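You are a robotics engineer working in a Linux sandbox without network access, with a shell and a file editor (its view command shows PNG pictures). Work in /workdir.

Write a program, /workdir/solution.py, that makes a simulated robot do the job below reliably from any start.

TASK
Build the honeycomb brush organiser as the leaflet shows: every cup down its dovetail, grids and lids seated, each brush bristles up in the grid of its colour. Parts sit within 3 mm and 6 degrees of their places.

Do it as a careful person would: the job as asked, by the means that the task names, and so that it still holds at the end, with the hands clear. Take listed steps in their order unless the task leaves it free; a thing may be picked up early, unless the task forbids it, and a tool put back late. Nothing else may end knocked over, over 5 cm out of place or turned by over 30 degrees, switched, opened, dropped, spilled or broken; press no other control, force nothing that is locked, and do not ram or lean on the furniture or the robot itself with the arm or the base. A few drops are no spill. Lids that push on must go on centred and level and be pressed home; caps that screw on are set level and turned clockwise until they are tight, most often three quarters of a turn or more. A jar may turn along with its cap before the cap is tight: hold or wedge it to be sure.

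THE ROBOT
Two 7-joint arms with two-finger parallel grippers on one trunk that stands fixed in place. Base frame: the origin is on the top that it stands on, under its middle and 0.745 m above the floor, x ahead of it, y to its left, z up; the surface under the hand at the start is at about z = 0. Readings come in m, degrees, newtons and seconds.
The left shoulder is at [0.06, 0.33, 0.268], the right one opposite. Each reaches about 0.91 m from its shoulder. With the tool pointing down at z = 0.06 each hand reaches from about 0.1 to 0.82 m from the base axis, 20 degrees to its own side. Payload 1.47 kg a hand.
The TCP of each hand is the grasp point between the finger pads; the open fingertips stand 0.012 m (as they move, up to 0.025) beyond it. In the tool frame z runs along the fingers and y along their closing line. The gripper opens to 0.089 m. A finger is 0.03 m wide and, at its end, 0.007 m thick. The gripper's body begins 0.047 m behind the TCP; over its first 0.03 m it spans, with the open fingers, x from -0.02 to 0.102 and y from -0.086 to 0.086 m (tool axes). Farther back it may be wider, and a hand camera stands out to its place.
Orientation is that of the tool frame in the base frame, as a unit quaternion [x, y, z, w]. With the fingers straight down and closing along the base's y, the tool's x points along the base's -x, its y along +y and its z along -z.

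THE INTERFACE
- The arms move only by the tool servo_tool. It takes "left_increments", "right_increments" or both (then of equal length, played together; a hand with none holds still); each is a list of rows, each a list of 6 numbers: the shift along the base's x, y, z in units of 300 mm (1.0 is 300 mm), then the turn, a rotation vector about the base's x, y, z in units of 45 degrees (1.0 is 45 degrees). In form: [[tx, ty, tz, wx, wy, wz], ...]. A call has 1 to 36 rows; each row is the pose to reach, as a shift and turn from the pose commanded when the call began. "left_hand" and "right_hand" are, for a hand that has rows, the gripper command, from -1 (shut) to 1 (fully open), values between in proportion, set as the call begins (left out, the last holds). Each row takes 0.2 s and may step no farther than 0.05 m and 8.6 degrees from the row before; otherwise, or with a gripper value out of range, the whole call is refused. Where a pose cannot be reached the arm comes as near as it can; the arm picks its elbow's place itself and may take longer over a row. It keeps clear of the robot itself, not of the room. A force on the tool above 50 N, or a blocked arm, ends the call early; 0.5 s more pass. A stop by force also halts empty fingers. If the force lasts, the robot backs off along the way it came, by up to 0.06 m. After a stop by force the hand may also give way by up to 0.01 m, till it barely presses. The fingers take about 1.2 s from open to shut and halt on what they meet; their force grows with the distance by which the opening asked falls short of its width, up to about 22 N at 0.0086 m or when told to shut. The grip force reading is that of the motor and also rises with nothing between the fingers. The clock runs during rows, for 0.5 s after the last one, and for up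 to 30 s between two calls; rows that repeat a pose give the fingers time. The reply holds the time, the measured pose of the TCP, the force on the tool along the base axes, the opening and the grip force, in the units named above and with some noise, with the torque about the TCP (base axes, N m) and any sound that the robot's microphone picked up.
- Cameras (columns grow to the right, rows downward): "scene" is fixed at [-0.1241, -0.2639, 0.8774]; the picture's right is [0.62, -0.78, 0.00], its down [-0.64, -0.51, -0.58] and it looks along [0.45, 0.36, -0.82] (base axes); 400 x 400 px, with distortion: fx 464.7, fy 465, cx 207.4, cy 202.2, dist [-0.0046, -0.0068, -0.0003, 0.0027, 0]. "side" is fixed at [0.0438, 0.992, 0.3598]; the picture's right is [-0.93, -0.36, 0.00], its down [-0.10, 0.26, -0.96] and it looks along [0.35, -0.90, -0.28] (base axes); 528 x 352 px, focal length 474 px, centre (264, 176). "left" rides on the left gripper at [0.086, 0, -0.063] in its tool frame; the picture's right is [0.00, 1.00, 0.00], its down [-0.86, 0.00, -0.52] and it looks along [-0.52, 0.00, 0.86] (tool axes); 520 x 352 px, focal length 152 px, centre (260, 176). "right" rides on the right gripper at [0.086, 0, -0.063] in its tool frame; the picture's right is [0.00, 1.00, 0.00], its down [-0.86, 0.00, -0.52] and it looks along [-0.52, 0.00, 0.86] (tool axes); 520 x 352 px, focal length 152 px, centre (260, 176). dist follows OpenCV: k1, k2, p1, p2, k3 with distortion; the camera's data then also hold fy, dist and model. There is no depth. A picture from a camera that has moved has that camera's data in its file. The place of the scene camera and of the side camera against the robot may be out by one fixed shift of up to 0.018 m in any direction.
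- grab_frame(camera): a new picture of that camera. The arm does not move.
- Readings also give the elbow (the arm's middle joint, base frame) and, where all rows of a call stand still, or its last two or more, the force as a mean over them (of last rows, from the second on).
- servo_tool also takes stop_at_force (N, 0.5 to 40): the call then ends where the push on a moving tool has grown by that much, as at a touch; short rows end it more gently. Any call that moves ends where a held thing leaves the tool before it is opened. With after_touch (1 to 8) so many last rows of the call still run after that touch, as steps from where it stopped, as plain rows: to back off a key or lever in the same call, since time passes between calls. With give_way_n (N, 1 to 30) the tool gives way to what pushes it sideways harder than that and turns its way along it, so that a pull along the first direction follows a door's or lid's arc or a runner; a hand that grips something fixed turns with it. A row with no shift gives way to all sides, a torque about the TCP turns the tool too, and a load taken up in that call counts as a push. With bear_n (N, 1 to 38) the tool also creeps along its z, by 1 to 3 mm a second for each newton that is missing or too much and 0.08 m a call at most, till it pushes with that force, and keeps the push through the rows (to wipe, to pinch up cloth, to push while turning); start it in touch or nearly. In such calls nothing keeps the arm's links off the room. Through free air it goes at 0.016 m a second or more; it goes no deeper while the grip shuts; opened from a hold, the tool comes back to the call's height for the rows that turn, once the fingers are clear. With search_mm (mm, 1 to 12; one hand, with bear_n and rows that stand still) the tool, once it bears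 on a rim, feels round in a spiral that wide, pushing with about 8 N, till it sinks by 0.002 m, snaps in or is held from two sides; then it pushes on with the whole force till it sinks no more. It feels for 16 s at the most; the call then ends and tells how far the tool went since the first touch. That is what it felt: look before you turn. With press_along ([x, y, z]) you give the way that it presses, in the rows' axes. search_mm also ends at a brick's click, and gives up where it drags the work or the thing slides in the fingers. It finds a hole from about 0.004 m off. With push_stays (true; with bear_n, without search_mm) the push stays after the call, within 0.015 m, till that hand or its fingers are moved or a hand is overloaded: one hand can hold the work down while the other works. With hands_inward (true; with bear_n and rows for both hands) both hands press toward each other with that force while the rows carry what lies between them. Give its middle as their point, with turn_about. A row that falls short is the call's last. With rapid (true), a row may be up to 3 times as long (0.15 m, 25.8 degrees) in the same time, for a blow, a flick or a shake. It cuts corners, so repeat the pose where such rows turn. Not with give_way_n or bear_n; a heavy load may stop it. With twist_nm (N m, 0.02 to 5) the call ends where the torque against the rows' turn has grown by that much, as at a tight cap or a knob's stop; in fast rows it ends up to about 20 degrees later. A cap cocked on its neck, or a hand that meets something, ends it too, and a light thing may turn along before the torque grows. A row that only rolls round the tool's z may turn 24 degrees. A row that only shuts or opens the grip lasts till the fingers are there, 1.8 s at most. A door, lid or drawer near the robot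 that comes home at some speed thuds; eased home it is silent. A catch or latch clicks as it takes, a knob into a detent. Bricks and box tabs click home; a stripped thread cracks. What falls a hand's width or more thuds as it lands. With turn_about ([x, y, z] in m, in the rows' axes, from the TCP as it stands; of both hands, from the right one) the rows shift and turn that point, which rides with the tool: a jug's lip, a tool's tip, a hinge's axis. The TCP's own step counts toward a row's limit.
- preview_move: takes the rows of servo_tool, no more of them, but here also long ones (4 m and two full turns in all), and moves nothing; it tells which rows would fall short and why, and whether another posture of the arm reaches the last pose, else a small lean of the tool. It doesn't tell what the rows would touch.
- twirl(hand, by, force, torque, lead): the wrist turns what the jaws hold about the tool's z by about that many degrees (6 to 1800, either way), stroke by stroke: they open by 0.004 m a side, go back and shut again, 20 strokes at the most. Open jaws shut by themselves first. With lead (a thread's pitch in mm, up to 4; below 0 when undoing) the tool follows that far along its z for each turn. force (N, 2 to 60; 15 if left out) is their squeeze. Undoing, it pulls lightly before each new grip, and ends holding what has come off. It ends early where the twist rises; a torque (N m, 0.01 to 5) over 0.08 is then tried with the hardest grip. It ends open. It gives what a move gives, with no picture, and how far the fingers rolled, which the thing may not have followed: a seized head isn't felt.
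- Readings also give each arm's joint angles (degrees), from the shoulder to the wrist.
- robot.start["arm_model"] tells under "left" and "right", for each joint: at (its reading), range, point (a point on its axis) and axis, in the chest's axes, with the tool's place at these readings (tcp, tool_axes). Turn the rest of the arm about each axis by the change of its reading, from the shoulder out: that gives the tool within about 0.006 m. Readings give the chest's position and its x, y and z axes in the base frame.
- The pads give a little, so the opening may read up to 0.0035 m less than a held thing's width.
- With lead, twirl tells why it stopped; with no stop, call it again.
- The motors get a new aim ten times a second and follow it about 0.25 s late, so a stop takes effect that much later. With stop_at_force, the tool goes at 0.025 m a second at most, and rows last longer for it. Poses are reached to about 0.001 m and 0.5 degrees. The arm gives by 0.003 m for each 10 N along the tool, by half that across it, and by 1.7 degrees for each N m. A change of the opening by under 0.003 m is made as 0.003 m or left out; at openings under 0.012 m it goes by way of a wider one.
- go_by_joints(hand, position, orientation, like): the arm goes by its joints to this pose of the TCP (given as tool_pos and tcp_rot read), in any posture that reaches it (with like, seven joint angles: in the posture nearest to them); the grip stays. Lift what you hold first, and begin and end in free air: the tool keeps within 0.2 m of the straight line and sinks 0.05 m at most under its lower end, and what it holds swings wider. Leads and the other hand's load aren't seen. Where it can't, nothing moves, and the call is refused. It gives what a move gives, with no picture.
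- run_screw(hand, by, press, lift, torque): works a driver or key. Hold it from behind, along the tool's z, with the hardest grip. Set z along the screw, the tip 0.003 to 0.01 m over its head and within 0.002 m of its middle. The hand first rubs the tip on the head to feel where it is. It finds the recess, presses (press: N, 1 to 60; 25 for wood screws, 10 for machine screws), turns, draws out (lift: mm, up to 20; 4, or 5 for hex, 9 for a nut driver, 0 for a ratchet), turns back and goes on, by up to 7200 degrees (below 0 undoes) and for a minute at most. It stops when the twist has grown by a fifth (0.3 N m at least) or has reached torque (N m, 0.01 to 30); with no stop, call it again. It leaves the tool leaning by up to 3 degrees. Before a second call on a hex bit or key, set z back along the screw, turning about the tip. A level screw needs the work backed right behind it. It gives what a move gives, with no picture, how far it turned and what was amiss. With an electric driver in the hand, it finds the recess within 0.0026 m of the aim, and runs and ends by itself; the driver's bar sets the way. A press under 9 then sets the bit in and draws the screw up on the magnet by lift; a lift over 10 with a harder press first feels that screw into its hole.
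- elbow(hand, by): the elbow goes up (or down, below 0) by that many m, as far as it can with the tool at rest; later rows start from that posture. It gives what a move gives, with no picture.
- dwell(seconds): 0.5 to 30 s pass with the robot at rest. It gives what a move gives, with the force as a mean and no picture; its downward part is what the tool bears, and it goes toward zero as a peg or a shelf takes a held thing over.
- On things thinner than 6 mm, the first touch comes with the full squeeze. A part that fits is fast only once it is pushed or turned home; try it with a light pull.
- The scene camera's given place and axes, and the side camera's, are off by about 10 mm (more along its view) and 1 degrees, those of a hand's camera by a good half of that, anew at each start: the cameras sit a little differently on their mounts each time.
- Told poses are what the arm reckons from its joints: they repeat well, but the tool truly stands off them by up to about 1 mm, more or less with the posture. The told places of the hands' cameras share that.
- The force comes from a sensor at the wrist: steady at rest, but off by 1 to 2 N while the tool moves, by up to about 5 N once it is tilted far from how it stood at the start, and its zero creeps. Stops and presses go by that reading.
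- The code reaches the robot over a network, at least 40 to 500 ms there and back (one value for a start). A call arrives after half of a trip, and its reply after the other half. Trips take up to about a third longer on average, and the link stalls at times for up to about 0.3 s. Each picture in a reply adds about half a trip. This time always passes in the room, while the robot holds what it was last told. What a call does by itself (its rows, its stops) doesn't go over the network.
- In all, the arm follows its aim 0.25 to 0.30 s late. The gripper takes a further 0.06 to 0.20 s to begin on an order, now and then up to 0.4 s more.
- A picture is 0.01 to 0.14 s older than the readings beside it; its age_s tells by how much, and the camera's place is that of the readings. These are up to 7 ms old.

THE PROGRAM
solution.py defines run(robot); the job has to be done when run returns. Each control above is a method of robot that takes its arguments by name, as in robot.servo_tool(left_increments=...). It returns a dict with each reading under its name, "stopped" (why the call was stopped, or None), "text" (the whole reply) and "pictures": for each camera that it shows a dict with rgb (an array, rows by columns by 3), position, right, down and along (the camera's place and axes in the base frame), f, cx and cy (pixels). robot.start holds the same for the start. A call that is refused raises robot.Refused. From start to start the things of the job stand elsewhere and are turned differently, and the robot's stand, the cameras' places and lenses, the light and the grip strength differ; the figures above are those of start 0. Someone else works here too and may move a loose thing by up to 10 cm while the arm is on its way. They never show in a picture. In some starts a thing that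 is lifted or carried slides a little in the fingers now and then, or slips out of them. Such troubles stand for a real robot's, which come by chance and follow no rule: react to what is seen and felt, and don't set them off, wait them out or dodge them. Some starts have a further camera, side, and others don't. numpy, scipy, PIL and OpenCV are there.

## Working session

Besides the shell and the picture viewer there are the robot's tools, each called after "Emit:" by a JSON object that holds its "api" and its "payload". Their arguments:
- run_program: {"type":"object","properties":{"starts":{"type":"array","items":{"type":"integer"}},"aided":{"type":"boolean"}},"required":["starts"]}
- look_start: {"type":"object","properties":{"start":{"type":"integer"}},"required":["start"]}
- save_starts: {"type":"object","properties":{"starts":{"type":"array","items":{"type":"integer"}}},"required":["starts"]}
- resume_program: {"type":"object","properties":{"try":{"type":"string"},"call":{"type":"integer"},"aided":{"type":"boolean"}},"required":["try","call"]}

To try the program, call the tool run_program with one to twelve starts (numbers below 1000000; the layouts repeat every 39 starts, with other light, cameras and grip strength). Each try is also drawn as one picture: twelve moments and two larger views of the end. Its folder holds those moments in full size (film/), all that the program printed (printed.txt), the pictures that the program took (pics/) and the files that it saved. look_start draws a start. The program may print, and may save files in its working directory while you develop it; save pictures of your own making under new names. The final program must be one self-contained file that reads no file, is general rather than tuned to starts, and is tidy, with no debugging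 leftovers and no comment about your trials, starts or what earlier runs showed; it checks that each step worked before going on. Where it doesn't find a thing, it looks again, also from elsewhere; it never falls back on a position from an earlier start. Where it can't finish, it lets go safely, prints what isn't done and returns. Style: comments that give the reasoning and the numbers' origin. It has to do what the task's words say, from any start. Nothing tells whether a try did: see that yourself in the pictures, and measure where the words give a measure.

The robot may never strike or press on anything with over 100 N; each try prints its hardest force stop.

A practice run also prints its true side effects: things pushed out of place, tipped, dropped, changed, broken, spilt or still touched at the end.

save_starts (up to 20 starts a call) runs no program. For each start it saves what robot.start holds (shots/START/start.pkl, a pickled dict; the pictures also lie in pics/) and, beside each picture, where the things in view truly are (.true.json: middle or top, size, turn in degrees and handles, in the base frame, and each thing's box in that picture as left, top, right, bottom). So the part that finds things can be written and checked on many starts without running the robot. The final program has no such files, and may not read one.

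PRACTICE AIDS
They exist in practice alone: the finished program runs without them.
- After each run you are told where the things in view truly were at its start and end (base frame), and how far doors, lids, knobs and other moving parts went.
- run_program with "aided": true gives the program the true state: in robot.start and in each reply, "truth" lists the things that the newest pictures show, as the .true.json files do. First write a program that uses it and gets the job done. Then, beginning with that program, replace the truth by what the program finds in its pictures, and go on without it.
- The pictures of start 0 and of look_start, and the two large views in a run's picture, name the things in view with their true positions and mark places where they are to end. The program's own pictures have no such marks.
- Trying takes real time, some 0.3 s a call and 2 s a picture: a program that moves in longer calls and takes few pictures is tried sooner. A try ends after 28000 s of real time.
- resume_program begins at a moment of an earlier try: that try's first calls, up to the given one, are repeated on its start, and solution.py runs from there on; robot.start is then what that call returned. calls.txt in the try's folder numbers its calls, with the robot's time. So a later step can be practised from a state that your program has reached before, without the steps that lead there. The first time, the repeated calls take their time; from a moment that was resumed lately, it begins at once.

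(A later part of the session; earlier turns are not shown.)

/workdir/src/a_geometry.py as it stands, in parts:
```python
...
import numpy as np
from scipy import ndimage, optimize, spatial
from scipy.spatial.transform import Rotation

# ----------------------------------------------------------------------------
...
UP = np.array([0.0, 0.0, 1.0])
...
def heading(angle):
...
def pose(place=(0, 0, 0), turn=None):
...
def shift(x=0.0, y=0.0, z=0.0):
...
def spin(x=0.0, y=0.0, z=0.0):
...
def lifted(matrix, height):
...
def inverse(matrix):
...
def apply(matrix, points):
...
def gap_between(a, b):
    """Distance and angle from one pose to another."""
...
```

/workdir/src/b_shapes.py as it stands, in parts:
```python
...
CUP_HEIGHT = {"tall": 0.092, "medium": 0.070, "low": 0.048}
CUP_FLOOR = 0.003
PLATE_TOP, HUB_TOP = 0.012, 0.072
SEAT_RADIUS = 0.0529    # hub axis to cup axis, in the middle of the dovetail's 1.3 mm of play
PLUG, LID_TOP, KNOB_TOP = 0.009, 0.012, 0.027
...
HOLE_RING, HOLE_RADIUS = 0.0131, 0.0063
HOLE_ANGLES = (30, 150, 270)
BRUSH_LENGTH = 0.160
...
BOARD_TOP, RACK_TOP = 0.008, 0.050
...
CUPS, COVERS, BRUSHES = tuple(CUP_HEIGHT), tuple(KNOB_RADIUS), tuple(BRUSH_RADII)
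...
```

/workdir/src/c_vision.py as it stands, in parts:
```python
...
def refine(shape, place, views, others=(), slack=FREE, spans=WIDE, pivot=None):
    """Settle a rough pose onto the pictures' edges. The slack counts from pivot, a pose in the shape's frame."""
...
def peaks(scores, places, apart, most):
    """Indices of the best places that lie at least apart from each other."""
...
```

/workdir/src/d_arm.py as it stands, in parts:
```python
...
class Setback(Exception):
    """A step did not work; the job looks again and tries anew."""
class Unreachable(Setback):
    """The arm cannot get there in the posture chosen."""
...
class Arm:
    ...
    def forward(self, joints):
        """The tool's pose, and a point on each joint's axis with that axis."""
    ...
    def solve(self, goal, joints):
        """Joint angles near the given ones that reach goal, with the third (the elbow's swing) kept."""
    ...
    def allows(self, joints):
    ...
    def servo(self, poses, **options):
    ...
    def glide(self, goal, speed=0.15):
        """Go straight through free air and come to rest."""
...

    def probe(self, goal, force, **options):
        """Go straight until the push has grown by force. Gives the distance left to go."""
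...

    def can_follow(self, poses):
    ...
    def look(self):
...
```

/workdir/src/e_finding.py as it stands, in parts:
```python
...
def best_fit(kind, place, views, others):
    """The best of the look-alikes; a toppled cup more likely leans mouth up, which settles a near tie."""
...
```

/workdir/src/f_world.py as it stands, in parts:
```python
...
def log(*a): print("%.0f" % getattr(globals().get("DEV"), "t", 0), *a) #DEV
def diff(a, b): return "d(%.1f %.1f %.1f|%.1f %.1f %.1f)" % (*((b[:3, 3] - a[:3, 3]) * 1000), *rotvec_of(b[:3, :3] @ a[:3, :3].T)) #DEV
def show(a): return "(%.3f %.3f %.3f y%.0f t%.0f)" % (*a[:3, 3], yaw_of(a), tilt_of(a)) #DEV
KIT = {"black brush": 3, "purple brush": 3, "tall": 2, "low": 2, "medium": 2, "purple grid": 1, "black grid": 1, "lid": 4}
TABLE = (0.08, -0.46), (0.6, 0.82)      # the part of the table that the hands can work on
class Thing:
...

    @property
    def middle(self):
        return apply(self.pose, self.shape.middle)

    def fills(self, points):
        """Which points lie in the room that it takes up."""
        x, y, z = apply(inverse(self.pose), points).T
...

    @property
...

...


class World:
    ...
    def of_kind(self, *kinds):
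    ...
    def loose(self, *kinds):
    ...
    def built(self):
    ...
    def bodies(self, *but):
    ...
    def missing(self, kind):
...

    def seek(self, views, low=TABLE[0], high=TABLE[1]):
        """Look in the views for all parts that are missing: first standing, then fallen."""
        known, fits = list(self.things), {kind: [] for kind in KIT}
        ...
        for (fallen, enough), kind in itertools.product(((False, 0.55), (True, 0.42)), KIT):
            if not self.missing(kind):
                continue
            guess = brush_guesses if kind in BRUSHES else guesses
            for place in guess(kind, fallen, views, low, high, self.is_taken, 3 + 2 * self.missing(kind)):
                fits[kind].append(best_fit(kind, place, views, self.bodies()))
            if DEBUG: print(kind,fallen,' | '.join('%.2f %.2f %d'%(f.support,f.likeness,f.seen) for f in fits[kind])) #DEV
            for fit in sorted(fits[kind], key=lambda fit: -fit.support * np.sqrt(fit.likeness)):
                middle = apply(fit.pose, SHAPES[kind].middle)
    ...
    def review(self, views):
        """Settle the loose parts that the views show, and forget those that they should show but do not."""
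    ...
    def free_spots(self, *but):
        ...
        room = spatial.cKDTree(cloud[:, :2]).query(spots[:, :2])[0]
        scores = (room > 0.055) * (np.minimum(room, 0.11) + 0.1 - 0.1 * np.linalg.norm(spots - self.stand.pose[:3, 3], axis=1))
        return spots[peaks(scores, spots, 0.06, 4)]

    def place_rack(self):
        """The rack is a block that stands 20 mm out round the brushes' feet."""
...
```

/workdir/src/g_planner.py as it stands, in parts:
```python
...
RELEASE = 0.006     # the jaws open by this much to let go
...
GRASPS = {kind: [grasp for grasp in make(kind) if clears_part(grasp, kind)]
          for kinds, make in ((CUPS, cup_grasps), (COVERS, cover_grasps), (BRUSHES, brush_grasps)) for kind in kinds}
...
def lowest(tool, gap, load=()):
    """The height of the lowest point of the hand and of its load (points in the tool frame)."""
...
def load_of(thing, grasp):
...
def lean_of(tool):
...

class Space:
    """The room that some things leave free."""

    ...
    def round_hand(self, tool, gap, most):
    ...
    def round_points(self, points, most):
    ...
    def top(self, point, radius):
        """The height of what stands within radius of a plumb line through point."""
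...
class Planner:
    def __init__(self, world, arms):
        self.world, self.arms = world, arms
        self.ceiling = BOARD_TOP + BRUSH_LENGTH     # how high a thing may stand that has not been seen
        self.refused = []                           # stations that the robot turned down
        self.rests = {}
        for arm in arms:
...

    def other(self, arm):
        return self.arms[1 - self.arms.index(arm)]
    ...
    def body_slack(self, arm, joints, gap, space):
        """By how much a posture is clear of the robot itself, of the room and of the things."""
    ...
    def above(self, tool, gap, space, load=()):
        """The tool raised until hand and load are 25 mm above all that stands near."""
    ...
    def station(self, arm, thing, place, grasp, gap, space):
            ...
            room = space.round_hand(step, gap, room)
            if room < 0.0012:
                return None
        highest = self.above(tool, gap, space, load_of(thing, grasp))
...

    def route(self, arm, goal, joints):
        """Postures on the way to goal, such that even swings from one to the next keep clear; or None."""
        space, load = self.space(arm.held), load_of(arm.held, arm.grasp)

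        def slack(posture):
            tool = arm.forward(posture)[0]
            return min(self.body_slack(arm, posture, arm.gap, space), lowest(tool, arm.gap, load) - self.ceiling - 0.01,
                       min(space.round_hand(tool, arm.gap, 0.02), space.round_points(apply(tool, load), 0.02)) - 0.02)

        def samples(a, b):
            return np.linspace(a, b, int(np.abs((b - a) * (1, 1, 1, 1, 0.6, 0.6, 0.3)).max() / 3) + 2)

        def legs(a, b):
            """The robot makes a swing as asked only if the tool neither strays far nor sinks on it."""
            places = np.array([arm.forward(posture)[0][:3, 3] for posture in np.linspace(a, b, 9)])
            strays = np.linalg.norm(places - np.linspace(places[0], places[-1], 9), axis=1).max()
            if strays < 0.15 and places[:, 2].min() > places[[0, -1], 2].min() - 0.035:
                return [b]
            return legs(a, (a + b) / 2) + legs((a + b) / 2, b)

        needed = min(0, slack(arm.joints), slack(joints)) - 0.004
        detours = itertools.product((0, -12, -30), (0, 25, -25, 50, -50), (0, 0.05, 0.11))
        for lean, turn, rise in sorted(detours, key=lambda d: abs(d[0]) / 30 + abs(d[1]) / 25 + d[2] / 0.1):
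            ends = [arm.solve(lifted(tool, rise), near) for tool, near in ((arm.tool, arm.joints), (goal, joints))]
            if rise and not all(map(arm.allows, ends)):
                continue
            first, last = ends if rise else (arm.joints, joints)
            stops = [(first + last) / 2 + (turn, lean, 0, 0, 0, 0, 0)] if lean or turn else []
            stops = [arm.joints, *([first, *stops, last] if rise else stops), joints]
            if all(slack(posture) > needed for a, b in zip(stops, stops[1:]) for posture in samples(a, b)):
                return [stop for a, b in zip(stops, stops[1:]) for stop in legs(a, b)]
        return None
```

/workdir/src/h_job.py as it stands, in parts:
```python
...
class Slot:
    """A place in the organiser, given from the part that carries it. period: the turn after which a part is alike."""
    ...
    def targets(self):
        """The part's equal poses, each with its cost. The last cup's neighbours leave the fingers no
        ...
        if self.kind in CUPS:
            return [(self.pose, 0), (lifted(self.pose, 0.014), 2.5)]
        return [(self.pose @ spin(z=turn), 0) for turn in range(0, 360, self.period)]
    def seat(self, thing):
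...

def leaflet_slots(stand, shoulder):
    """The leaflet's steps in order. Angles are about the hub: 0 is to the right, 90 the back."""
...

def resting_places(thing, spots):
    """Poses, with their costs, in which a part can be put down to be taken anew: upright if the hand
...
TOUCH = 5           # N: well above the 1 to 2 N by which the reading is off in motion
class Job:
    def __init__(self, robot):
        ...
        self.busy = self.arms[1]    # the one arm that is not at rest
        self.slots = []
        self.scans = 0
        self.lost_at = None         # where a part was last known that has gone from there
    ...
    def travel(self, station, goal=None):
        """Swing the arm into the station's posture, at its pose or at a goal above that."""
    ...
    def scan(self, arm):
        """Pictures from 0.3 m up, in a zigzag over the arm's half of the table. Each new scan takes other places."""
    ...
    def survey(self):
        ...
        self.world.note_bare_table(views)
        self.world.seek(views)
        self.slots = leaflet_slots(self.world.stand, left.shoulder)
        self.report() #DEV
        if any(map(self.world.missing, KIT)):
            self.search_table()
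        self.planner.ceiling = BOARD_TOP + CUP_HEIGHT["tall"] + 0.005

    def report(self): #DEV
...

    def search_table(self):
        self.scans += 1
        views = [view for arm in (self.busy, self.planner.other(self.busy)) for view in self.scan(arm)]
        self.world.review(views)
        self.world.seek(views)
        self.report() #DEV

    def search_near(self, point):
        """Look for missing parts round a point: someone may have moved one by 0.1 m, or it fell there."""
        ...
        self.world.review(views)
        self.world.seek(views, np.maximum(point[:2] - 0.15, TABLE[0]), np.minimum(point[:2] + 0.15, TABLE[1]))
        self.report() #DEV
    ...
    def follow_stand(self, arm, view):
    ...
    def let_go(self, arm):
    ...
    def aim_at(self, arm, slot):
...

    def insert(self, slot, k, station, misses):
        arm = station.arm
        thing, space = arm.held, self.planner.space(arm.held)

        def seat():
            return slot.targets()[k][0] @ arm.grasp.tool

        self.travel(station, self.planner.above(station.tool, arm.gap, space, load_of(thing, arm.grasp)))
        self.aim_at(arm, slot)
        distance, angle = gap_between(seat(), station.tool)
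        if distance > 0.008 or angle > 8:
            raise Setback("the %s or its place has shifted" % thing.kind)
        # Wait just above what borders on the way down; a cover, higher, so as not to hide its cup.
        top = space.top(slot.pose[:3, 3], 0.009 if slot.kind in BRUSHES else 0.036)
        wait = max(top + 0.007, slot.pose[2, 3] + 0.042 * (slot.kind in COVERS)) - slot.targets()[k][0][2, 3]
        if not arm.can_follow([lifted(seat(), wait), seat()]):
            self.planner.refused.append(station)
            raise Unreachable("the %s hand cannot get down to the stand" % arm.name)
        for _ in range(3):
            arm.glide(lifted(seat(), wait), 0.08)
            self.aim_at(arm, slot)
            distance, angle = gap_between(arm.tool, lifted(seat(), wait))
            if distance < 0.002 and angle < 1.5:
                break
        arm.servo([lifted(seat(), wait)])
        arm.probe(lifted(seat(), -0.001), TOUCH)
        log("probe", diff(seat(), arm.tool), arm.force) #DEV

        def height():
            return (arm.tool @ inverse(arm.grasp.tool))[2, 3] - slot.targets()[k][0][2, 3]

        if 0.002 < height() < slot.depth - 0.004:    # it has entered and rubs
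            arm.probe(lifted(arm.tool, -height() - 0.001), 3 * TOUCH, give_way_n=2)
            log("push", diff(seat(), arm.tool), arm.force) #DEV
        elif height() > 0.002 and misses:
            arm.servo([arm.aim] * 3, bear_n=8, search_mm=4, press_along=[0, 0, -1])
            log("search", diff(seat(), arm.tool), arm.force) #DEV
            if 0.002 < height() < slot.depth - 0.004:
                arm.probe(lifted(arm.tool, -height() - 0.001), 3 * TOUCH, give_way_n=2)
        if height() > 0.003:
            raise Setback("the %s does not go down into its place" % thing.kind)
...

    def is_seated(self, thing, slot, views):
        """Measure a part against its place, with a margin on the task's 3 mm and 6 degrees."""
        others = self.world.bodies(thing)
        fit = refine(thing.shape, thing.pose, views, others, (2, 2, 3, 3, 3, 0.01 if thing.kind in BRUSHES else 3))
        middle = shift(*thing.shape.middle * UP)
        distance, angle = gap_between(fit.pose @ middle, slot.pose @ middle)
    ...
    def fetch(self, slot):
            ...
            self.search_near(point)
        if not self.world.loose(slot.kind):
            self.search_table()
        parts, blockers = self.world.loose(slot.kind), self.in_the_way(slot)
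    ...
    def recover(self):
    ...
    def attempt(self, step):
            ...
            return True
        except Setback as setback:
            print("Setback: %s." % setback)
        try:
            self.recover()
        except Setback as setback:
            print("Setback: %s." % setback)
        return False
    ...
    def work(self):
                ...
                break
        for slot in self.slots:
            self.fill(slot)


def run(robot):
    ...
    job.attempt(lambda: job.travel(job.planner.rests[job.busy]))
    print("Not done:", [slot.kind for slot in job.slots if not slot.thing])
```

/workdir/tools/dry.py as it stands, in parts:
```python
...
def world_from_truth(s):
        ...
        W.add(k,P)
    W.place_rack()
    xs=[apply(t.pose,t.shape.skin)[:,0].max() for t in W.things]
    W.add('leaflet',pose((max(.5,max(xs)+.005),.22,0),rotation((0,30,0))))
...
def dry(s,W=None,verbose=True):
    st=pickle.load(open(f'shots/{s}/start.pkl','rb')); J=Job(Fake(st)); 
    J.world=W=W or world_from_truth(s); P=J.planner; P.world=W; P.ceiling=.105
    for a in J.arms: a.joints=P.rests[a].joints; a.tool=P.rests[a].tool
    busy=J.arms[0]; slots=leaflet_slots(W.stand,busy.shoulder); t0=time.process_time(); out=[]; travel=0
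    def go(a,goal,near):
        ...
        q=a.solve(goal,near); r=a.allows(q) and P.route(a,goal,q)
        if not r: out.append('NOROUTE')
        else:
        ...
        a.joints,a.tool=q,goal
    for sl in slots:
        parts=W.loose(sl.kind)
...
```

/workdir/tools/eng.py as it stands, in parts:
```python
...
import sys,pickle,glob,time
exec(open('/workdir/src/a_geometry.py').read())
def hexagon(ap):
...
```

```bash
cd /workdir && sed -n 150,260p runs/012_start1/printed.txt | cut -c1-220
```

```text
352 PICK low (0.360 0.598 0.007 y7 t15) left grasp (-0.000 0.000 0.048 y30 t0) cost 0.0 0.0 1.1 to (0.325 0.253 0.012 y-58 t0)
352 travel left (0.359 0.619 0.159 y-32 t165) [-49, 2, 0, 125, 11, 64, -18] 1
357 sight low 0.71 73 like 1.00 d(0.0 -0.1 1.0|-0.4 0.5 -0.6)
357 rail [18, -1, -3, -7, -14, -10]
360 sight low 0.72 79 like 1.00 d(0.4 -0.1 0.2|-0.3 0.1 -0.2)
360 rail [26, -2, -6, -7, -14, -14]
362 down d(-0.2 -0.2 0.1|0.1 -0.4 -0.4) [-0.1  0.5 -0.4]
364 grip 0.0511 [-0.2  0.4 -0.3]
367 put down low (0.447 0.640 0.000 y0 t0)
367 travel left (0.446 0.640 0.179 y-104 t180) [-39, 8, 0, 116, 0, 56, -9] 1
368 held low 0.73 91 d(0.7 1.0 0.1|0.2 0.3 0.1)
377 sight low 0.73 72 like 0.85 d(-1.9 -0.3 -0.2|-0.5 0.9 0.0)
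377 rail [33, -3, -9, -7, -15, -16]
377 PICK low (0.446 0.641 0.001 y0 t1) left grasp (-0.000 0.000 0.048 y30 t0) cost 0.0 0.0 1.1 to (0.325 0.253 0.012 y-58 t0)
377 travel left (0.447 0.642 0.150 y-119 t179) [-39, 11, 0, 117, 0, 53, -9] 1
380 sight low 0.76 73 like 1.00 d(-0.1 -0.2 -0.1|-0.1 0.1 -0.5)
380 rail [39, -5, -11, -9, -15, -18]
382 sight low 0.78 79 like 1.00 d(0.2 0.4 -0.1|0.1 0.1 0.4)
382 rail [48, -7, -15, -9, -15, -21]
385 down d(-0.4 -1.0 -0.3|-0.4 -0.1 -0.4) [-0.3  0.1 -0.1]
387 grip 0.0511 [-0.3 -0.2  0.3]
390 put down low (0.447 0.640 0.000 y0 t0)
390 travel left (0.446 0.640 0.179 y-104 t180) [-39, 8, 0, 116, 0, 56, -9] 1
391 held low 0.74 87 d(0.6 1.2 -0.2|0.3 0.3 0.2)
400 sight low 0.75 73 like 0.85 d(-1.4 -0.0 -0.2|-0.2 0.9 0.0)
400 rail [54, -8, -17, -9, -17, -23]
400 PICK low (0.446 0.640 0.001 y-0 t1) left grasp (-0.000 0.000 0.048 y30 t0) cost 0.0 0.0 1.1 to (0.325 0.253 0.012 y-58 t0)
400 travel left (0.447 0.641 0.150 y-103 t179) [-39, 11, 0, 117, 0, 53, -9] 1
403 sight low 0.76 73 like 0.85 d(-0.3 0.1 -0.5|0.1 0.3 0.1)
403 rail [60, -9, -19, -11, -17, -25]
405 sight low 0.77 79 like 1.00 d(0.1 -0.1 0.0|-0.1 -0.0 0.1)
405 rail [69, -12, -23, -11, -17, -28]
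408 down d(-0.6 -0.1 -0.6|-0.1 -0.1 -0.1) [-0.2 -0.1 -0.2]
410 grip 0.0511 [-0.2 -0.1  0. ]
412 travel left (0.325 0.253 0.178 y-13 t180) [16, -37, 0, 158, 0, 59, -12] 1
414 held low 0.73 89 d(0.6 1.2 -0.3|0.3 0.2 -0.0)
414 stand 0.74 413 d(-0.1 0.3 0.0|-0.0 0.0 -0.1)
417 held low 0.76 87 d(-0.1 0.1 0.0|0.1 -0.0 0.1)
417 stand 0.68 376 d(-0.1 -0.1 0.0|-0.0 0.0 0.0)
421 probe d(0.2 -0.9 22.3|-0.3 0.2 -0.1) [-1.1 -0.4  1. ]
422 push d(0.5 -0.7 21.9|-0.8 0.5 -0.4) [-1.1 -0.2  1.4]
Setback: the low does not go down into its place.
425 put down low (0.447 0.640 0.000 y0 t0)
425 travel left (0.446 0.641 0.178 y-19 t180) [-39, 8, 0, 116, 0, 57, -9] 1
428 held low 0.75 87 d(-0.2 0.0 0.2|0.0 -0.1 -0.0)
437 sight low 0.74 73 like 0.85 d(-0.8 0.5 0.3|-0.4 0.3 -0.1)
437 rail [75, -13, -26, -12, -18, -30]
437 PICK low (0.446 0.640 0.001 y0 t1) left grasp (-0.000 0.000 0.048 y30 t0) cost 0.0 0.0 1.1 to (0.325 0.253 0.012 y-58 t0)
437 travel left (0.447 0.641 0.150 y-123 t179) [-39, 11, 0, 117, 0, 53, -9] 1
440 sight low 0.76 73 like 1.00 d(-0.3 -0.3 -0.5|-0.1 0.1 0.2)
440 rail [81, -14, -28, -14, -18, -33]
442 sight low 0.74 79 like 1.00 d(0.2 0.2 -0.1|-0.1 0.0 0.2)
442 rail [90, -16, -32, -14, -18, -36]
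445 down d(-0.1 -0.3 0.5|-0.1 -0.1 0.2) [ 0.   0.  -0.2]
447 grip 0.0511 [ 0.1  0.  -0.2]
449 travel left (0.325 0.254 0.179 y-0 t180) [16, -37, 0, 158, 0, 59, -12] 1
451 held low 0.73 90 d(0.7 1.1 -0.3|0.2 0.3 0.2)
451 stand 0.74 409 d(0.1 0.3 0.0|-0.0 0.0 0.0)
454 held low 0.72 90 d(-0.1 0.2 0.1|-0.0 -0.1 0.0)
454 stand 0.69 381 d(-0.1 -0.4 0.0|-0.0 0.0 -0.0)
458 probe d(-0.9 -0.4 33.3|0.1 0.4 0.2) [-0.8 -0.9 -0.6]
459 push d(0.3 -0.8 22.0|-0.2 0.4 -0.0) [-1.5  0.   1.2]
Setback: the low does not go down into its place.
462 put down low (0.447 0.640 0.000 y0 t0)
462 travel left (0.446 0.641 0.179 y-70 t180) [-39, 8, 0, 116, 0, 57, -9] 1
465 held low 0.75 90 d(-0.1 -0.0 0.0|0.1 -0.1 -0.1)
476 sight low 0.76 72 like 0.85 d(-1.7 0.2 -0.5|-0.5 0.8 0.2)
476 rail [96, -18, -34, -15, -19, -38]
476 PICK low (0.445 0.641 0.000 y0 t1) left grasp (-0.000 0.000 0.048 y30 t0) cost 0.0 0.0 1.1 to (0.325 0.253 0.012 y-58 t0)
476 travel left (0.446 0.642 0.150 y-110 t179) [-39, 11, 0, 117, 0, 53, -9] 1
478 sight low 0.77 73 like 1.00 d(0.1 0.2 0.4|0.2 0.1 -0.5)
478 rail [102, -19, -37, -16, -20, -40]
481 sight low 0.78 79 like 1.00 d(0.2 -0.1 -0.6|-0.2 0.1 0.3)
481 rail [111, -21, -41, -16, -20, -43]
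483 down d(-0.4 -0.2 0.5|0.0 -0.2 0.2) [-0.3  0.1 -0.3]
486 grip 0.0511 [-0.1  0.1 -0.1]
488 put down low (0.447 0.640 0.000 y0 t0)
488 travel left (0.446 0.640 0.179 y-104 t180) [-39, 8, 0, 116, 0, 56, -9] 1
489 held low 0.73 88 d(0.7 1.2 -0.4|0.3 0.2 0.2)
498 sight low 0.79 73 like 0.85 d(-1.1 -0.1 0.1|-0.6 0.6 -0.2)
498 rail [117, -22, -44, -18, -21, -46]
498 PICK low (0.446 0.640 0.001 y-0 t1) left grasp (-0.000 0.000 0.048 y30 t0) cost 0.0 0.0 1.1 to (0.325 0.253 0.012 y-58 t0)
498 travel left (0.446 0.640 0.150 y-108 t179) [-39, 10, 0, 118, 0, 53, -9] 1
501 sight low 0.78 73 like 1.00 d(-0.7 0.3 -0.4|0.1 0.2 0.4)
501 rail [123, -24, -46, -19, -21, -48]
503 sight low 0.79 79 like 1.00 d(0.3 -0.0 -0.1|-0.2 0.2 -0.0)
503 rail [132, -26, -50, -19, -21, -51]
506 down d(-0.1 -0.0 0.3|-0.0 0.3 0.0) [-0.4  0.1  0.1]
508 grip 0.0511 [-0.2  0.1  0.1]
510 travel left (0.325 0.253 0.179 y28 t180) [16, -37, 0, 158, 0, 59, -12] 1
512 held low 0.73 89 d(0.4 1.1 -0.1|0.0 0.6 0.1)
512 stand 0.76 408 d(-0.1 0.5 0.0|0.0 0.0 -0.0)
514 held low 0.73 89 d(-0.1 0.1 0.1|-0.0 -0.0 -0.1)
514 stand 0.67 377 d(0.3 -0.3 0.0|-0.0 0.0 0.0)
517 probe d(0.9 -1.0 65.6|0.3 -0.1 0.0) [-0.3  0.2 -0.3]
Setback: the low does not go down into its place.
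520 put down low (0.447 0.640 0.000 y0 t0)
520 travel left (0.446 0.641 0.179 y-154 t179) [-39, 8, 0, 115, 0, 57, -9] 1
522 held low 0.72 89 d(-0.1 0.0 0.0|0.0 -0.1 0.0)
533 sight low 0.76 72 like 0.85 d(-1.8 0.3 -0.4|-0.8 0.6 0.3)
533 rail [138, -28, -52, -20, -21, -53]
533 PICK lid (0.250 0.005 0.007 y30 t1) left grasp (0.000 -0.000 0.039 y-90 t0) cost 0.0 0.0 0.5 to (0.301 0.207 0.051 y62 t0)
533 travel left (0.250 0.006 0.219 y-24 t179) [59, -18, 0, 136, 1, 61, -1] 2
541 sight lid 0.88 38 like 1.00 d(-0.1 0.1 0.5|0.2 -0.3 -0.1)
544 sight lid 0.71 50 like 0.69 d(1.2 -0.8 1.0|2.7 -0.3 -0.8)
548 down d(-0.2 0.5 -0.1|-0.2 -0.5 0.2) [-0.2  0.  -0.1]
549 grip 0.0148 [0. 0. 0.]
552 travel left (0.300 0.207 0.169 y76 t180) [27, -38, 0, 160, 0, 58, -1] 1
554 held lid 0.81 37 d(-0.9 1.2 0.2|-0.4 0.7 0.0)
554 stand 0.71 399 d(-0.2 -0.2 0.0|0.0 0.0 0.0)
554 base 0.67 46 d(0.0 0.0 -0.0|-0.0 0.0 -0.3)
```

```bash
cd /workdir && ./py tools/dry.py 0 1 2 3 4 14 37 2>&1 | cut -c1-520
```

```text
0 cpu 9 travel 71s taL:0.0/0.3/0.0 [2] [2] taL:0.0/1.4/0.8F meL:0.0/0.0/1.1 meL:0.2/0.0/0.8 loL:0.0/0.4/1.6 [2] [2] loL:0.3/0.0/0.9^ liL:0.0/0.0/0.9 liL:0.0/0.0/0.4 liL:0.0/0.0/0.3 liL:0.0/0.0/0.6 blL:0.0/0.0/0.3 puL:0.0/0.4/0.3 blL:0.0/0.0/0.1 puL:0.0/0.0/0.5 blL:0.0/0.0/0.0 puL:0.0/0.0/0.1 blL:0.0/0.0/0.7 puL:0.0/0.0/0.9
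1 cpu 8 travel 60s taL:0.0/0.0/0.0 taL:1.6/0.0/0.0 [2] meL:0.0/0.0/0.8 meL:0.0/0.8/0.8 loL:0.0/0.0/1.2 loL:0.3/0.0/0.9^ liL:0.0/0.0/0.4 liL:0.0/0.0/0.5 liL:0.0/0.0/0.3 liL:0.0/0.0/0.3 blL:0.0/0.0/0.3 puL:0.0/0.4/0.3 blL:0.0/0.0/0.1 puL:0.0/0.0/0.7 [2] [2] blL:0.0/0.0/0.1 [2] puL:0.0/0.0/0.1 blL:0.0/0.0/0.8 puL:0.0/0.0/1.8
2 cpu 8 travel 69s taL:0.0/0.0/0.2 taL:0.0/0.4/0.8 meL:0.3/0.0/1.8 meL:0.0/0.4/0.8 [2] loL:0.3/0.0/2.5f [2] [2] loL:0.3/0.0/1.2^ [2] liL:0.0/0.0/2.1f [2] liL:0.0/0.0/0.8 liL:0.0/0.0/0.3 liL:0.0/0.0/1.0 blL:0.0/0.0/0.3 puL:0.0/0.0/0.3 blL:0.0/0.0/0.1 puL:0.0/0.0/0.5 [2] blL:0.0/0.0/0.1 [2] puL:0.0/0.0/0.1 blL:0.0/0.0/0.8 puL:0.0/0.0/0.9
3 cpu 6 travel 62s taL:0.0/0.0/0.0 taL:0.0/0.1/0.8 meL:0.0/0.0/0.8 meL:0.5/0.0/0.8 loL:0.0/0.0/1.0 loL:0.3/0.0/0.8^ liL:0.0/0.0/0.3 liL:0.0/0.1/0.3 liL:0.0/0.0/0.3 liL:0.0/0.0/0.3 blL:0.0/0.2/0.3 puL:0.0/0.4/0.3 blL:0.0/0.0/0.0 puL:0.0/0.0/0.8 [2] [2] blL:0.0/0.0/0.0 [2] puL:0.0/0.1/0.0 blL:0.0/0.0/0.8 [2] puL:0.0/0.0/1.4
4 cpu 13 travel 69s taL:0.2/0.0/0.3 [2] [2] taL:0.3/1.4/1.1F [2] meL:0.0/0.0/2.2f [2] meL:0.3/0.8/1.1 NOROUTE loL:0.5/0.0/1.4 NOROUTE [2] loL:0.3/0.0/1.8^ liL:0.5/0.0/1.0 liL:0.5/0.0/0.7 liL:0.0/0.0/0.6 liL:0.5/0.0/1.1 blL:0.0/0.0/1.0 puL:0.0/0.4/0.5 blL:0.0/0.0/0.1 puL:0.0/0.0/0.5 blL:0.0/0.0/0.7 [2] puL:0.0/0.0/0.1 blL:0.0/0.0/0.9 puL:0.0/0.0/0.9
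14 cpu 11 travel 81s taL:0.0/0.0/0.3 [2] NOROUTE taR:0.0/0.0/0.8 [4] [2] meL:0.0/0.0/2.5f [4] [2] meL:0.0/1.8/0.8F loL:0.2/0.1/1.8 [2] [2] loL:0.3/0.0/0.9^ liL:0.0/0.0/1.1 liL:0.0/0.0/0.5 liL:0.0/0.0/0.3 liL:0.0/0.0/1.1 blL:0.0/0.0/0.5 puL:0.0/0.4/0.3 blL:0.0/0.0/0.1 puL:0.0/0.0/0.5 blL:0.0/0.0/0.5 [2] puL:0.0/0.0/0.0 [2] blL:0.0/0.0/2.3f NOPLAN purple brush
37 cpu 9 travel 66s taL:0.0/0.0/0.3 taL:0.5/0.0/0.8 meL:0.3/0.0/1.9 meL:0.2/0.0/0.8 loL:0.3/1.1/1.8 [2] [2] loL:0.3/0.7/0.9^ liL:0.0/0.0/1.0 liL:0.0/0.0/0.4 liL:0.0/0.0/0.3 liL:0.0/0.0/1.1 blL:0.0/0.3/0.4 puL:0.0/0.3/0.3 blL:0.0/0.0/0.1 puL:0.0/0.0/0.5 blL:0.0/0.0/0.5 [2] puL:0.0/0.0/0.0 [2] blL:0.0/0.0/2.3f NOPLAN purple brush
```

```bash
cd /workdir && python - <<'EOF'
import re
def sub(path, old, new, count=1):
    s=open(path).read()
    assert old in s, (path, old[:60])
    open(path,'w').write(s.replace(old,new,count))
P='src/g_planner.py'; J='src/h_job.py'; W='src/f_world.py'; A='src/d_arm.py'
sub('src/a_geometry.py','from scipy import ndimage, optimize, spatial\n','from scipy import ndimage, optimize, spatial\nfrom scipy.sparse import csgraph\n')

# ---- route as a lazy roadmap
s=open(P).read()
i=s.index('    def route(self, arm, goal, joints):')
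s=s[:i]+'''    def route(self, arm, goal, joints):
        """Postures on the way to goal, such that even swings from one to the next keep clear; or None."""
        space, load = self.space(arm.held), load_of(arm.held, arm.grasp)

        def slack(posture):
            tool = arm.forward(posture)[0]
            return min(self.body_slack(arm, posture, arm.gap, space), lowest(tool, arm.gap, load) - self.ceiling - 0.01,
                       min(space.round_hand(tool, arm.gap, 0.02), space.round_points(apply(tool, load), 0.02)) - 0.02)

        def is_clear(a, b):
            count = int(np.abs((b - a) * (1, 1, 1, 1, 0.6, 0.6, 0.3)).max() / 3) + 2    # steps of about 25 mm
            return all(slack(a + (b - a) * ((k * 0.618) % 1)) > needed for k in range(1, count + 1))

        def legs(a, b):
            """The robot makes a swing as asked only if the tool neither strays far nor sinks on it."""
            places = np.array([arm.forward(posture)[0][:3, 3] for posture in np.linspace(a, b, 9)])
            strays = np.linalg.norm(places - np.linspace(places[0], places[-1], 9), axis=1).max()
            if strays < 0.15 and places[:, 2].min() > places[[0, -1], 2].min() - 0.035:
                return [b]
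            return legs(a, (a + b) / 2) + legs((a + b) / 2, b)

        needed = min(0, slack(arm.joints), slack(joints)) - 0.004
        if is_clear(arm.joints, joints):
            return legs(arm.joints, joints)
        stops = [stop for stop in detours(arm, goal, joints) if arm.allows(stop) and slack(stop) > needed]
        stops = np.array([arm.joints, joints, *stops])
        # Take the shortest chain of stops, and strike out its first swing that is not clear, until all are.
        lengths = spatial.distance.cdist(stops, stops, "chebyshev") + spatial.distance.cdist(stops, stops) / 2 + 30
        cleared = {}
        while len(cleared) < 600:
            toward = csgraph.dijkstra(lengths, indices=1, return_predecessors=True)[1]
            if toward[0] < 0:
                break
            way, here = [], 0
            while here != 1:
                swing = here, toward[here]
                if swing not in cleared:
                    cleared[swing] = is_clear(*stops[list(swing)])
                if not cleared[swing]:
                    lengths[swing] = lengths[swing[::-1]] = 0
                    break
                way, here = way + legs(*stops[list(swing)]), swing[1]
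            else:
                return way
        return None

    def order(self, slots):
        """Put in order slots that may be filled in any: last the easiest to reach with all others filled."""
        filled, order = {slot: Thing(slot.kind, slot.pose) for slot in slots}, []

        def effort(slot):
            thing, best = filled[slot], np.inf
            space = Space(self.world.built() + self.world.of_kind("leaflet") + [t for t in filled.values() if t is not thing])
            for (place, cost), arm, grasp in itertools.product(slot.targets()[:1 + (slot.kind in CUPS)], self.arms, GRASPS[slot.kind]):
                cost += grasp.cost + 0.7 * (arm.name == "right")
                if cost < best - 0.3 and lean_of(place @ grasp.tool) < 50:
                    station = self.station(arm, thing, place, grasp, grasp.width + RELEASE, space)
                    best = min(best, cost + station.cost if station else np.inf)
            return best

        while len(filled) > 1:
            order.insert(0, min(filled, key=effort))
            del filled[order[0]]
        return [*filled, *order]
'''
open(P,'w').write(s)
sub(P,'''class Space:
    """The room''','''def detours(arm, goal, joints):
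    """Postures that may serve as stops between the arm's present one and joints."""
    for (tool, near), rise in itertools.product(((arm.tool, arm.joints), (goal, joints)), (0.05, 0.11)):
        yield arm.solve(lifted(tool, rise), near)
    for share in (0, 0.25, 0.5, 0.75, 1):
        posture = arm.joints + (joints - arm.joints) * share
        for lean, turn in itertools.product((0, -12, -30), (0, 25, -25, 50, -50)):
            yield posture + (turn, lean, 0, 0, 0, 0, 0)
        for lean, bend in ((-10, 115), (-25, 135), (-35, 120)):     # drawn in, the tool pointing down
            yield np.array([posture[0], lean, 0, bend, 0, 180 - lean - bend, posture[6]])


class Space:
    """The room''')
sub(P,'''        self.ceiling = BOARD_TOP + BRUSH_LENGTH     # how high a thing may stand that has not been seen
        self.refused = []                           # stations that the robot turned down
''','''        self.refused = []       # stations that the robot turned down
''')
sub(P,'''    def other(self, arm):''','''    @property
    def ceiling(self):
        """How high a thing may stand that has not been seen."""
        return BOARD_TOP + (BRUSH_LENGTH if any(map(self.world.missing, BRUSHES)) else CUP_HEIGHT["tall"] + 0.005)

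    def other(self, arm):''')
sub(P,'''            if room < 0.0012:
                return None''','''            if room < (0.0004 if arm.held else 0.0012):     # the grip, once measured, is the surer
                return None''')

# ---- seek: standing first, fallen on request
sub(W,'''    def seek(self, views, low=TABLE[0], high=TABLE[1]):
        """Look in the views for all parts that are missing: first standing, then fallen."""''','''    def seek(self, views, may_lie, low=TABLE[0], high=TABLE[1]):
        """Look in the views for all parts that are missing: first standing, then, for the kinds in may_lie, fallen."""''')
sub(W,'''            if not self.missing(kind):
                continue
            guess = brush_guesses if kind in BRUSHES else guesses
            for place in guess(kind, fallen, views, low, high, self.is_taken, 3 + 2 * self.missing(kind)):
                fits[kind].append(best_fit(kind, place, views, self.bodies()))
''','''            guess = brush_guesses if kind in BRUSHES else guesses
            if self.missing(kind) and (kind in may_lie or not fallen):
                fits[kind] += [best_fit(kind, place, views, self.bodies())
                               for place in guess(kind, fallen, views, low, high, self.is_taken, 3 + 2 * self.missing(kind))]
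''')
sub(W,'''        scores = (room > 0.055) * (np.minimum(room, 0.11) + 0.1 - 0.1 * np.linalg.norm(spots - self.stand.pose[:3, 3], axis=1))
        return spots[peaks(scores, spots, 0.06, 4)]''','''        scores = (room > 0.055) * (np.minimum(room, 0.09) + 0.15 - 0.15 * np.linalg.norm(spots - self.stand.pose[:3, 3], axis=1))
        return spots[peaks(scores, spots, 0.06, 6)]''')

# ---- job
sub(J,'''            return [(self.pose, 0), (lifted(self.pose, 0.014), 2.5)]''','''            return [(self.pose, 0)] + [(lifted(self.pose, lift), 1 + 100 * lift) for lift in (0.014, 0.017, 0.020)]''')
s=open(J).read()
i=s.index('def leaflet_slots('); j=s.index('def resting_places(')
s=s[:i]+'''def leaflet_steps(stand):
    """The leaflet's steps, each a list of slots. Angles are about the hub: 0 is to the right, 90 the back."""
    root = Slot("stand", None, None, 60)
    root.seat(stand)
    cups = {angle: Slot(kind, root, spin(z=angle) @ shift(SEAT_RADIUS, 0, PLATE_TOP) @ spin(z=180), 360)
            for kind, angles in (("tall", (60, 120)), ("medium", (0, 180)), ("low", (240, 300))) for angle in angles}
    covers = [Slot(kind, cups[angle], shift(z=CUP_HEIGHT[cups[angle].kind] - PLUG) @ spin(z=180 - angle), 60 if kind == "lid" else 120)
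              for kind, angle in (("lid", 240), ("lid", 300), ("lid", 0), ("lid", 180), ("black grid", 120), ("purple grid", 60))]
    floor = CUP_FLOOR + PLUG - CUP_HEIGHT["tall"]
    brushes = [Slot(grid.kind.replace("grid", "brush"), grid, pose(heading(hole) * HOLE_RING + UP * floor), 15)
               for grid in covers[4:] for hole in HOLE_ANGLES]
    return [[slot for slot in cups.values() if slot.kind == kind] for kind in CUPS] + [covers, brushes]


'''+s[j:]
open(J,'w').write(s)
sub(J,"        self.slots = []\n","        self.steps = []\n")
sub(J,'''        self.world.seek(views)
        self.slots = leaflet_slots(self.world.stand, left.shoulder)
        self.report() #DEV
        if any(map(self.world.missing, KIT)):
            self.search_table()
        self.planner.ceiling = BOARD_TOP + CUP_HEIGHT["tall"] + 0.005
''','''        self.steps = leaflet_steps(self.world.stand)
        self.world.seek(views, CUPS + COVERS)
        self.report() #DEV
        brushes = self.world.of_kind(*BRUSHES)
        if brushes and any(map(self.world.missing, BRUSHES)):     # in their rack they hide each other
            self.search_near(np.mean([brush.middle for brush in brushes], axis=0), ())
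        if any(map(self.world.missing, KIT)):
            self.search_table(CUPS + COVERS)
''')
sub(J,'''    def search_table(self):
        self.scans += 1
        views = [view for arm in (self.busy, self.planner.other(self.busy)) for view in self.scan(arm)]
        self.world.review(views)
        self.world.seek(views)''','''    def search_table(self, may_lie):
        self.scans += 1
        views = [view for arm in (self.busy, self.planner.other(self.busy)) for view in self.scan(arm)]
        self.world.review(views)
        self.world.seek(views, may_lie)''')
sub(J,"    def search_near(self, point):","    def search_near(self, point, may_lie=KIT):")
sub(J,"self.world.seek(views, np.maximum(","self.world.seek(views, may_lie, np.maximum(")
sub(J,'''        if not self.world.loose(slot.kind):
            self.search_table()''','''        if not self.world.loose(slot.kind):
            self.search_table([slot.kind])''')
s=open(J).read()
i=s.index('    def insert(self, slot'); j=s.index('    def is_seated(')
s=s[:i]+'''    def insert(self, slot, k, station, misses):
        arm = station.arm
        thing, space = arm.held, self.planner.space(arm.held)
        lift = slot.targets()[k][0][2, 3] - slot.pose[2, 3]

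        def over(height, out=0.0):
            """The tool's pose with the part at height above its seat, and that far out from the hub."""
            return pose(UP * (height - lift) - slot.pose[:3, 0] * out) @ slot.targets()[k][0] @ arm.grasp.tool

        self.travel(station, self.planner.above(station.tool, arm.gap, space, load_of(thing, arm.grasp)))
        self.aim_at(arm, slot)
        distance, angle = gap_between(over(lift), station.tool)
        if distance > 0.008 or angle > 8:
            raise Setback("the %s or its place has shifted" % thing.kind)
        # Wait just above what borders on the way down; a cover, higher, so as not to hide its cup.
        wait = space.top(slot.pose[:3, 3], 0.009 if slot.kind in BRUSHES else 0.036) + 0.007 - slot.pose[2, 3]
        wait = max(wait, 0.042 * (slot.kind in COVERS))
        # A neighbour may lean 3 mm into a cup's way. So a cup comes down farther out, and moves in just over the hub.
        out = 0.006 * (slot.kind in CUPS)
        if not arm.can_follow([over(wait, out), over(lift)]):
            self.planner.refused.append(station)
            raise Unreachable("the %s hand cannot get down to the stand" % arm.name)
        for _ in range(3):
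            arm.glide(over(wait, out), 0.08)
            self.aim_at(arm, slot)
            distance, angle = gap_between(arm.tool, over(wait, out))
            if distance < 0.002 and angle < 1.5:
                break
        entry = slot.depth + 0.005
        if arm.probe(over(entry, out), TOUCH) > 0.002:
            raise Setback("something is in the way of the %s" % thing.kind)
        arm.settle(over(entry))
        log("entry", diff(over(entry), arm.tool), arm.force) #DEV
        self.push_home(arm, slot, over(lift), misses)
        self.let_go(arm)
        view = arm.look()
        self.follow_stand(arm, view)
        if not self.is_seated(thing, slot, [view]):
            raise Setback("the %s is not seated" % thing.kind)
        slot.seat(thing)

    def push_home(self, arm, slot, seat, misses):
        """Lower the part into its slot, until the tool is at seat."""
        def short():
            return arm.tool[2, 3] - seat[2, 3]

        def lower(force, **options):
            arm.probe(lifted(arm.aim, seat[2, 3] - 0.0015 - arm.aim[2, 3]), force, **options)
            log("lower", force, diff(seat, arm.tool), arm.force) #DEV

        def has_entered():
            return (arm.tool @ inverse(arm.grasp.tool))[2, 3] < slot.pose[2, 3] + slot.depth - 0.003

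        lower(TOUCH)
        if not has_entered() and slot.kind in COVERS and misses:
            arm.servo([arm.aim] * 3, bear_n=8, search_mm=3, press_along=[0, 0, -1])
            log("search", diff(seat, arm.tool), arm.force) #DEV
        elif not has_entered() and slot.kind not in BRUSHES:
            lower(2 * TOUCH)
        # What has entered and rubs is pushed harder, the hand yielding sideways so that it does not bind.
        for force in (12, 25):
            if has_entered() and short() > 0.0015:
                lower(force, give_way_n=2)
        if short() > 0.003 or np.linalg.norm((arm.tool - seat)[:2, 3]) > 0.003:
            raise Setback("the %s does not go down into its place" % slot.kind)

'''+s[j:]
open(J,'w').write(s)
sub(J,'''        fit = refine(thing.shape, thing.pose, views, others, (2, 2, 3, 3, 3, 0.01 if thing.kind in BRUSHES else 3))
''','''        # It lies anywhere between where it was let go and its seat.
        fall = thing.pose[2, 3] - slot.pose[2, 3]
        fits = [refine(thing.shape, lifted(thing.pose, -drop), views, others, (2, 2, 3, 3, 3, 0.01 if thing.kind in BRUSHES else 3))
                for drop in np.linspace(fall, 0, int(abs(fall) / 0.004) + 1)]
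        fit = max(fits, key=lambda fit: fit.support)
''')
sub(J,'''        for slot in self.slots:
            self.fill(slot)
''','''        for step in self.steps:
            for slot in self.planner.order([slot for slot in step if slot.base.thing]):
                self.fill(slot)
''')
sub(J,'''[slot.kind for slot in job.slots if not slot.thing]''','''[slot.kind for step in job.steps for slot in step if not slot.thing]''')
sub(J,'''        except Setback as setback:
            print("Setback: %s." % setback)
        try:
            self.recover()''','''        except Setback as setback:
            print("Setback: %s." % setback)
            self.count = getattr(self, "count", 0) + 1 #DEV
            if self.count > 10: raise RuntimeError("dev abort") #DEV
        try:
            self.recover()''')
sub(A,'''    def probe(self, goal, force, **options):''','''    def settle(self, goal):
        """Go to a goal close by, and make good what the tool rests off it."""
        for _ in range(2):
            if gap_between(self.tool, goal)[0] > 0.0004:
                self.aim = self.tool
                self.glide(goal, 0.03)

    def probe(self, goal, force, **options):''')
EOF
sed -i 's/slots=leaflet_slots(W.stand,busy.shoulder)/steps=leaflet_steps(W.stand)/; s/P.world=W; P.ceiling=.105/P.world=W/; s/    for sl in slots:/    for sl in (sl for st in steps for sl in P.order(st)):/' tools/dry.py
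python - <<'EOF'
s=open('/workdir/tools/dry.py').read()
s=s.replace("    W.place_rack()\n","    W.place_rack(); W.missing=lambda k:0\n")
open('/workdir/tools/dry.py','w').write(s)
EOF
(./py tools/dry.py 0 2 4 2>&1 | cut -c1-520) & ./py tools/dry.py 14 37 1 2>&1 | cut -c1-520; wait
```

```text
14 cpu 21 travel 92s taL:0.0/0.0/0.3 [2] [3] taR:0.0/0.0/0.8 [2] [2] meL:0.0/0.0/2.5f [4] [2] meL:0.0/1.8/0.8F loL:0.2/0.1/1.8 [2] [2] loL:0.3/0.0/0.9^ liL:0.0/0.0/1.1 liL:0.0/0.0/1.1 blL:0.0/0.0/0.5 liL:0.0/0.0/0.5 puL:0.0/0.4/0.3 liL:0.0/0.0/0.3 blL:0.0/0.0/0.0 blL:0.0/0.7/0.1 [2] blR:0.0/0.0/0.1 [2] puR:0.0/0.0/0.5 puR:0.0/0.1/0.1 [2] puR:0.0/0.0/0.5
37 cpu 19 travel 75s taL:0.0/0.0/0.0 taL:0.0/0.5/1.0 meL:0.3/0.0/1.9 meL:0.2/0.0/0.8 loL:0.3/1.1/1.8 [2] [2] loL:0.3/0.7/0.9^ liL:0.0/0.0/1.1 liL:0.0/0.0/1.0 blL:0.0/0.3/0.4 liL:0.0/0.0/0.4 puL:0.0/0.3/0.3 liL:0.0/0.0/0.3 blL:0.0/0.0/0.0 blL:0.0/0.7/0.1 [2] blR:0.0/0.1/0.1 [2] puR:0.0/0.0/0.5 puR:0.0/0.1/0.1 [2] puR:0.0/0.0/0.5
1 cpu 16 travel 68s taL:0.0/0.0/0.0 taL:1.6/0.0/0.0 [2] meL:0.0/0.0/0.8 meL:0.2/0.1/0.8 loL:0.0/0.0/1.2 loL:0.3/0.0/0.9^ liL:0.0/0.0/0.5 liL:0.0/0.0/0.4 puL:0.0/0.4/0.3 blL:0.0/0.0/0.3 liL:0.0/0.0/0.3 liL:0.0/0.0/0.3 blL:0.0/0.0/0.1 puL:0.0/0.0/0.7 blL:0.0/0.0/0.1 [2] blL:0.0/0.0/0.7 [2] puL:0.0/0.0/0.1 NOROUTE puL:0.0/0.0/0.5
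0 cpu 16 travel 75s taL:0.0/0.3/0.0 [2] [2] taL:0.0/1.4/0.8F meL:0.0/0.0/1.1 meL:0.2/0.0/0.8 loL:0.0/0.4/1.6 [2] [2] loL:0.3/0.0/0.9^ liL:0.0/0.0/0.9 liL:0.0/0.0/0.6 liL:0.0/0.0/0.4 puL:0.0/0.4/0.3 blL:0.0/0.0/0.3 liL:0.0/0.0/0.3 blL:0.0/0.0/0.0 [2] blL:0.0/0.6/0.0 puL:0.0/0.0/0.5 puL:0.0/0.0/0.1 puL:0.0/0.0/0.5 blL:0.0/0.0/0.1
2 cpu 21 travel 70s taL:0.0/0.0/0.2 taL:0.0/0.4/0.8 meL:0.3/0.0/1.8 meL:0.0/0.4/0.8 [2] loL:0.3/0.0/2.5f [2] [2] loL:0.3/0.0/1.2^ [2] liL:0.0/0.0/2.1f [2] liL:0.0/0.0/1.0 liL:0.0/0.0/0.7 puL:0.0/0.0/0.3 blL:0.0/0.0/0.3 liL:0.0/0.0/0.3 blL:0.0/0.0/0.1 blL:0.0/0.0/0.1 puL:0.0/0.0/0.5 [2] puL:0.0/0.0/0.1 puL:0.0/0.0/0.5 blL:0.0/0.0/0.1
4 cpu 29 travel 76s taL:0.2/0.0/0.3 [2] [2] taL:0.3/1.4/1.1F [2] meL:0.0/0.0/2.2f [2] meL:0.3/0.8/1.1 [2] loL:0.5/0.0/1.4 [3] [2] loL:0.3/0.0/1.8^ liL:0.5/0.0/1.0 liL:0.5/0.0/0.8 liL:0.0/0.0/1.1 blL:0.0/0.0/1.0 liL:0.0/0.0/0.6 puL:0.0/0.4/0.5 blL:0.0/0.0/0.1 [2] blL:0.0/0.0/0.1 blL:0.0/0.6/0.1 puL:0.0/0.0/0.5 puL:0.0/0.0/0.0 NOROUTE puL:0.0/0.0/0.5
```

```bash
cd /workdir && python - <<'EOF'
s=open('/workdir/tools/dry.py').read()
s=s.replace("if not r: out.append('NOROUTE')","if not r: out.append('NOROUTE(%s %s->%s)'%(a.allows(q),a.joints.round().tolist(),None if q is None else q.round().tolist())); globals()['LAST']=(P,a,goal,q,a.joints.copy(),a.tool.copy(),a.held,a.grasp); os.environ.get('STOP') and 1/0")
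open('/workdir/tools/dry.py','w').write(s)
EOF
cat > /tmp/t1.py <<'EOF'
import os; os.environ['STOP']='1'
import dry; from dry import *
try: dry(int(sys.argv[1]))
except ZeroDivisionError: pass
import dry as D
P,arm,goal,q,q0,tool,held,grasp=D.LAST
print(q0,q,show(tool),show(goal))
space, load = P.space(arm.held), load_of(arm.held, arm.grasp)
for s in np.linspace(0,1,15):
    p=q0+(q-q0)*s; t=arm.forward(p)[0]
    print('%.2f'%s,show(t),np.array([P.body_slack(arm,p,arm.gap,space),lowest(t,arm.gap,load)-P.ceiling-.01,space.round_hand(t,arm.gap,.02)-.02,space.round_points(apply(t,load),.02)-.02]))
EOF
./py /tmp/t1.py 1 & ./py /tmp/t1.py 4 > /tmp/o4; wait; cat /tmp/o4
```

```text
[ 51.643 -41.931   0.    159.413 -40.283  56.274 -89.192] [ 69.424  60.529   0.     28.898 -28.531 111.849 -56.352] (0.331 0.158 0.229 y18 t145) (0.387 -0.192 0.221 y60 t145)
0.00 (0.331 0.158 0.229 y18 t145) [0.025 0.085 0.    0.   ]
0.07 (0.349 0.134 0.257 y21 t145) [0.025 0.113 0.    0.   ]
0.14 (0.366 0.107 0.281 y23 t145) [0.025 0.137 0.    0.   ]
0.21 (0.382 0.079 0.301 y26 t145) [0.025 0.157 0.    0.   ]
0.29 (0.396 0.050 0.315 y28 t145) [0.025 0.171 0.    0.   ]
0.36 (0.408 0.019 0.325 y31 t145) [0.025 0.181 0.    0.   ]
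0.43 (0.418 -0.012 0.330 y34 t145) [0.025 0.186 0.    0.   ]
0.50 (0.424 -0.042 0.330 y37 t145) [0.025 0.186 0.    0.   ]
0.57 (0.428 -0.071 0.326 y40 t145) [0.025 0.181 0.    0.   ]
0.64 (0.429 -0.099 0.317 y43 t145) [0.025 0.172 0.    0.   ]
0.71 (0.427 -0.124 0.304 y46 t145) [0.025 0.16  0.    0.   ]
0.79 (0.421 -0.147 0.287 y49 t145) [0.025 0.143 0.    0.   ]
0.86 (0.413 -0.166 0.268 y53 t145) [0.025 0.124 0.    0.   ]
0.93 (0.401 -0.181 0.245 y56 t145) [0.025 0.101 0.    0.   ]
1.00 (0.387 -0.192 0.221 y60 t145) [0.025 0.077 0.    0.   ]
[ 76.39  -29.945   0.    146.762 -26.356  87.434 -43.681] [ 69.431  60.606   0.     28.754 -28.532 111.919 -56.38 ] (0.216 0.142 0.229 y53 t145) (0.387 -0.192 0.221 y60 t145)
0.00 (0.216 0.142 0.229 y53 t145) [0.018 0.085 0.    0.   ]
0.07 (0.228 0.110 0.251 y53 t145) [0.024 0.107 0.    0.   ]
0.14 (0.241 0.077 0.269 y53 t145) [0.025 0.125 0.    0.   ]
0.21 (0.254 0.045 0.284 y54 t145) [0.025 0.14  0.    0.   ]
0.29 (0.267 0.013 0.295 y54 t145) [0.025 0.151 0.    0.   ]
0.36 (0.281 -0.018 0.302 y54 t145) [0.025 0.158 0.    0.   ]
0.43 (0.295 -0.048 0.306 y55 t145) [0.025 0.162 0.    0.   ]
0.50 (0.308 -0.075 0.306 y55 t144) [0.021 0.162 0.    0.   ]
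0.57 (0.322 -0.101 0.302 y56 t145) [0.012 0.158 0.    0.   ]
0.64 (0.335 -0.124 0.295 y56 t145) [0.009 0.151 0.    0.   ]
0.71 (0.347 -0.144 0.285 y57 t145) [0.013 0.141 0.    0.   ]
0.79 (0.359 -0.161 0.273 y58 t145) [0.021 0.128 0.    0.   ]
0.86 (0.369 -0.175 0.257 y58 t145) [0.025 0.113 0.    0.   ]
0.93 (0.379 -0.185 0.240 y59 t145) [0.025 0.096 0.    0.   ]
1.00 (0.387 -0.192 0.221 y60 t145) [0.025 0.077 0.    0.   ]
```

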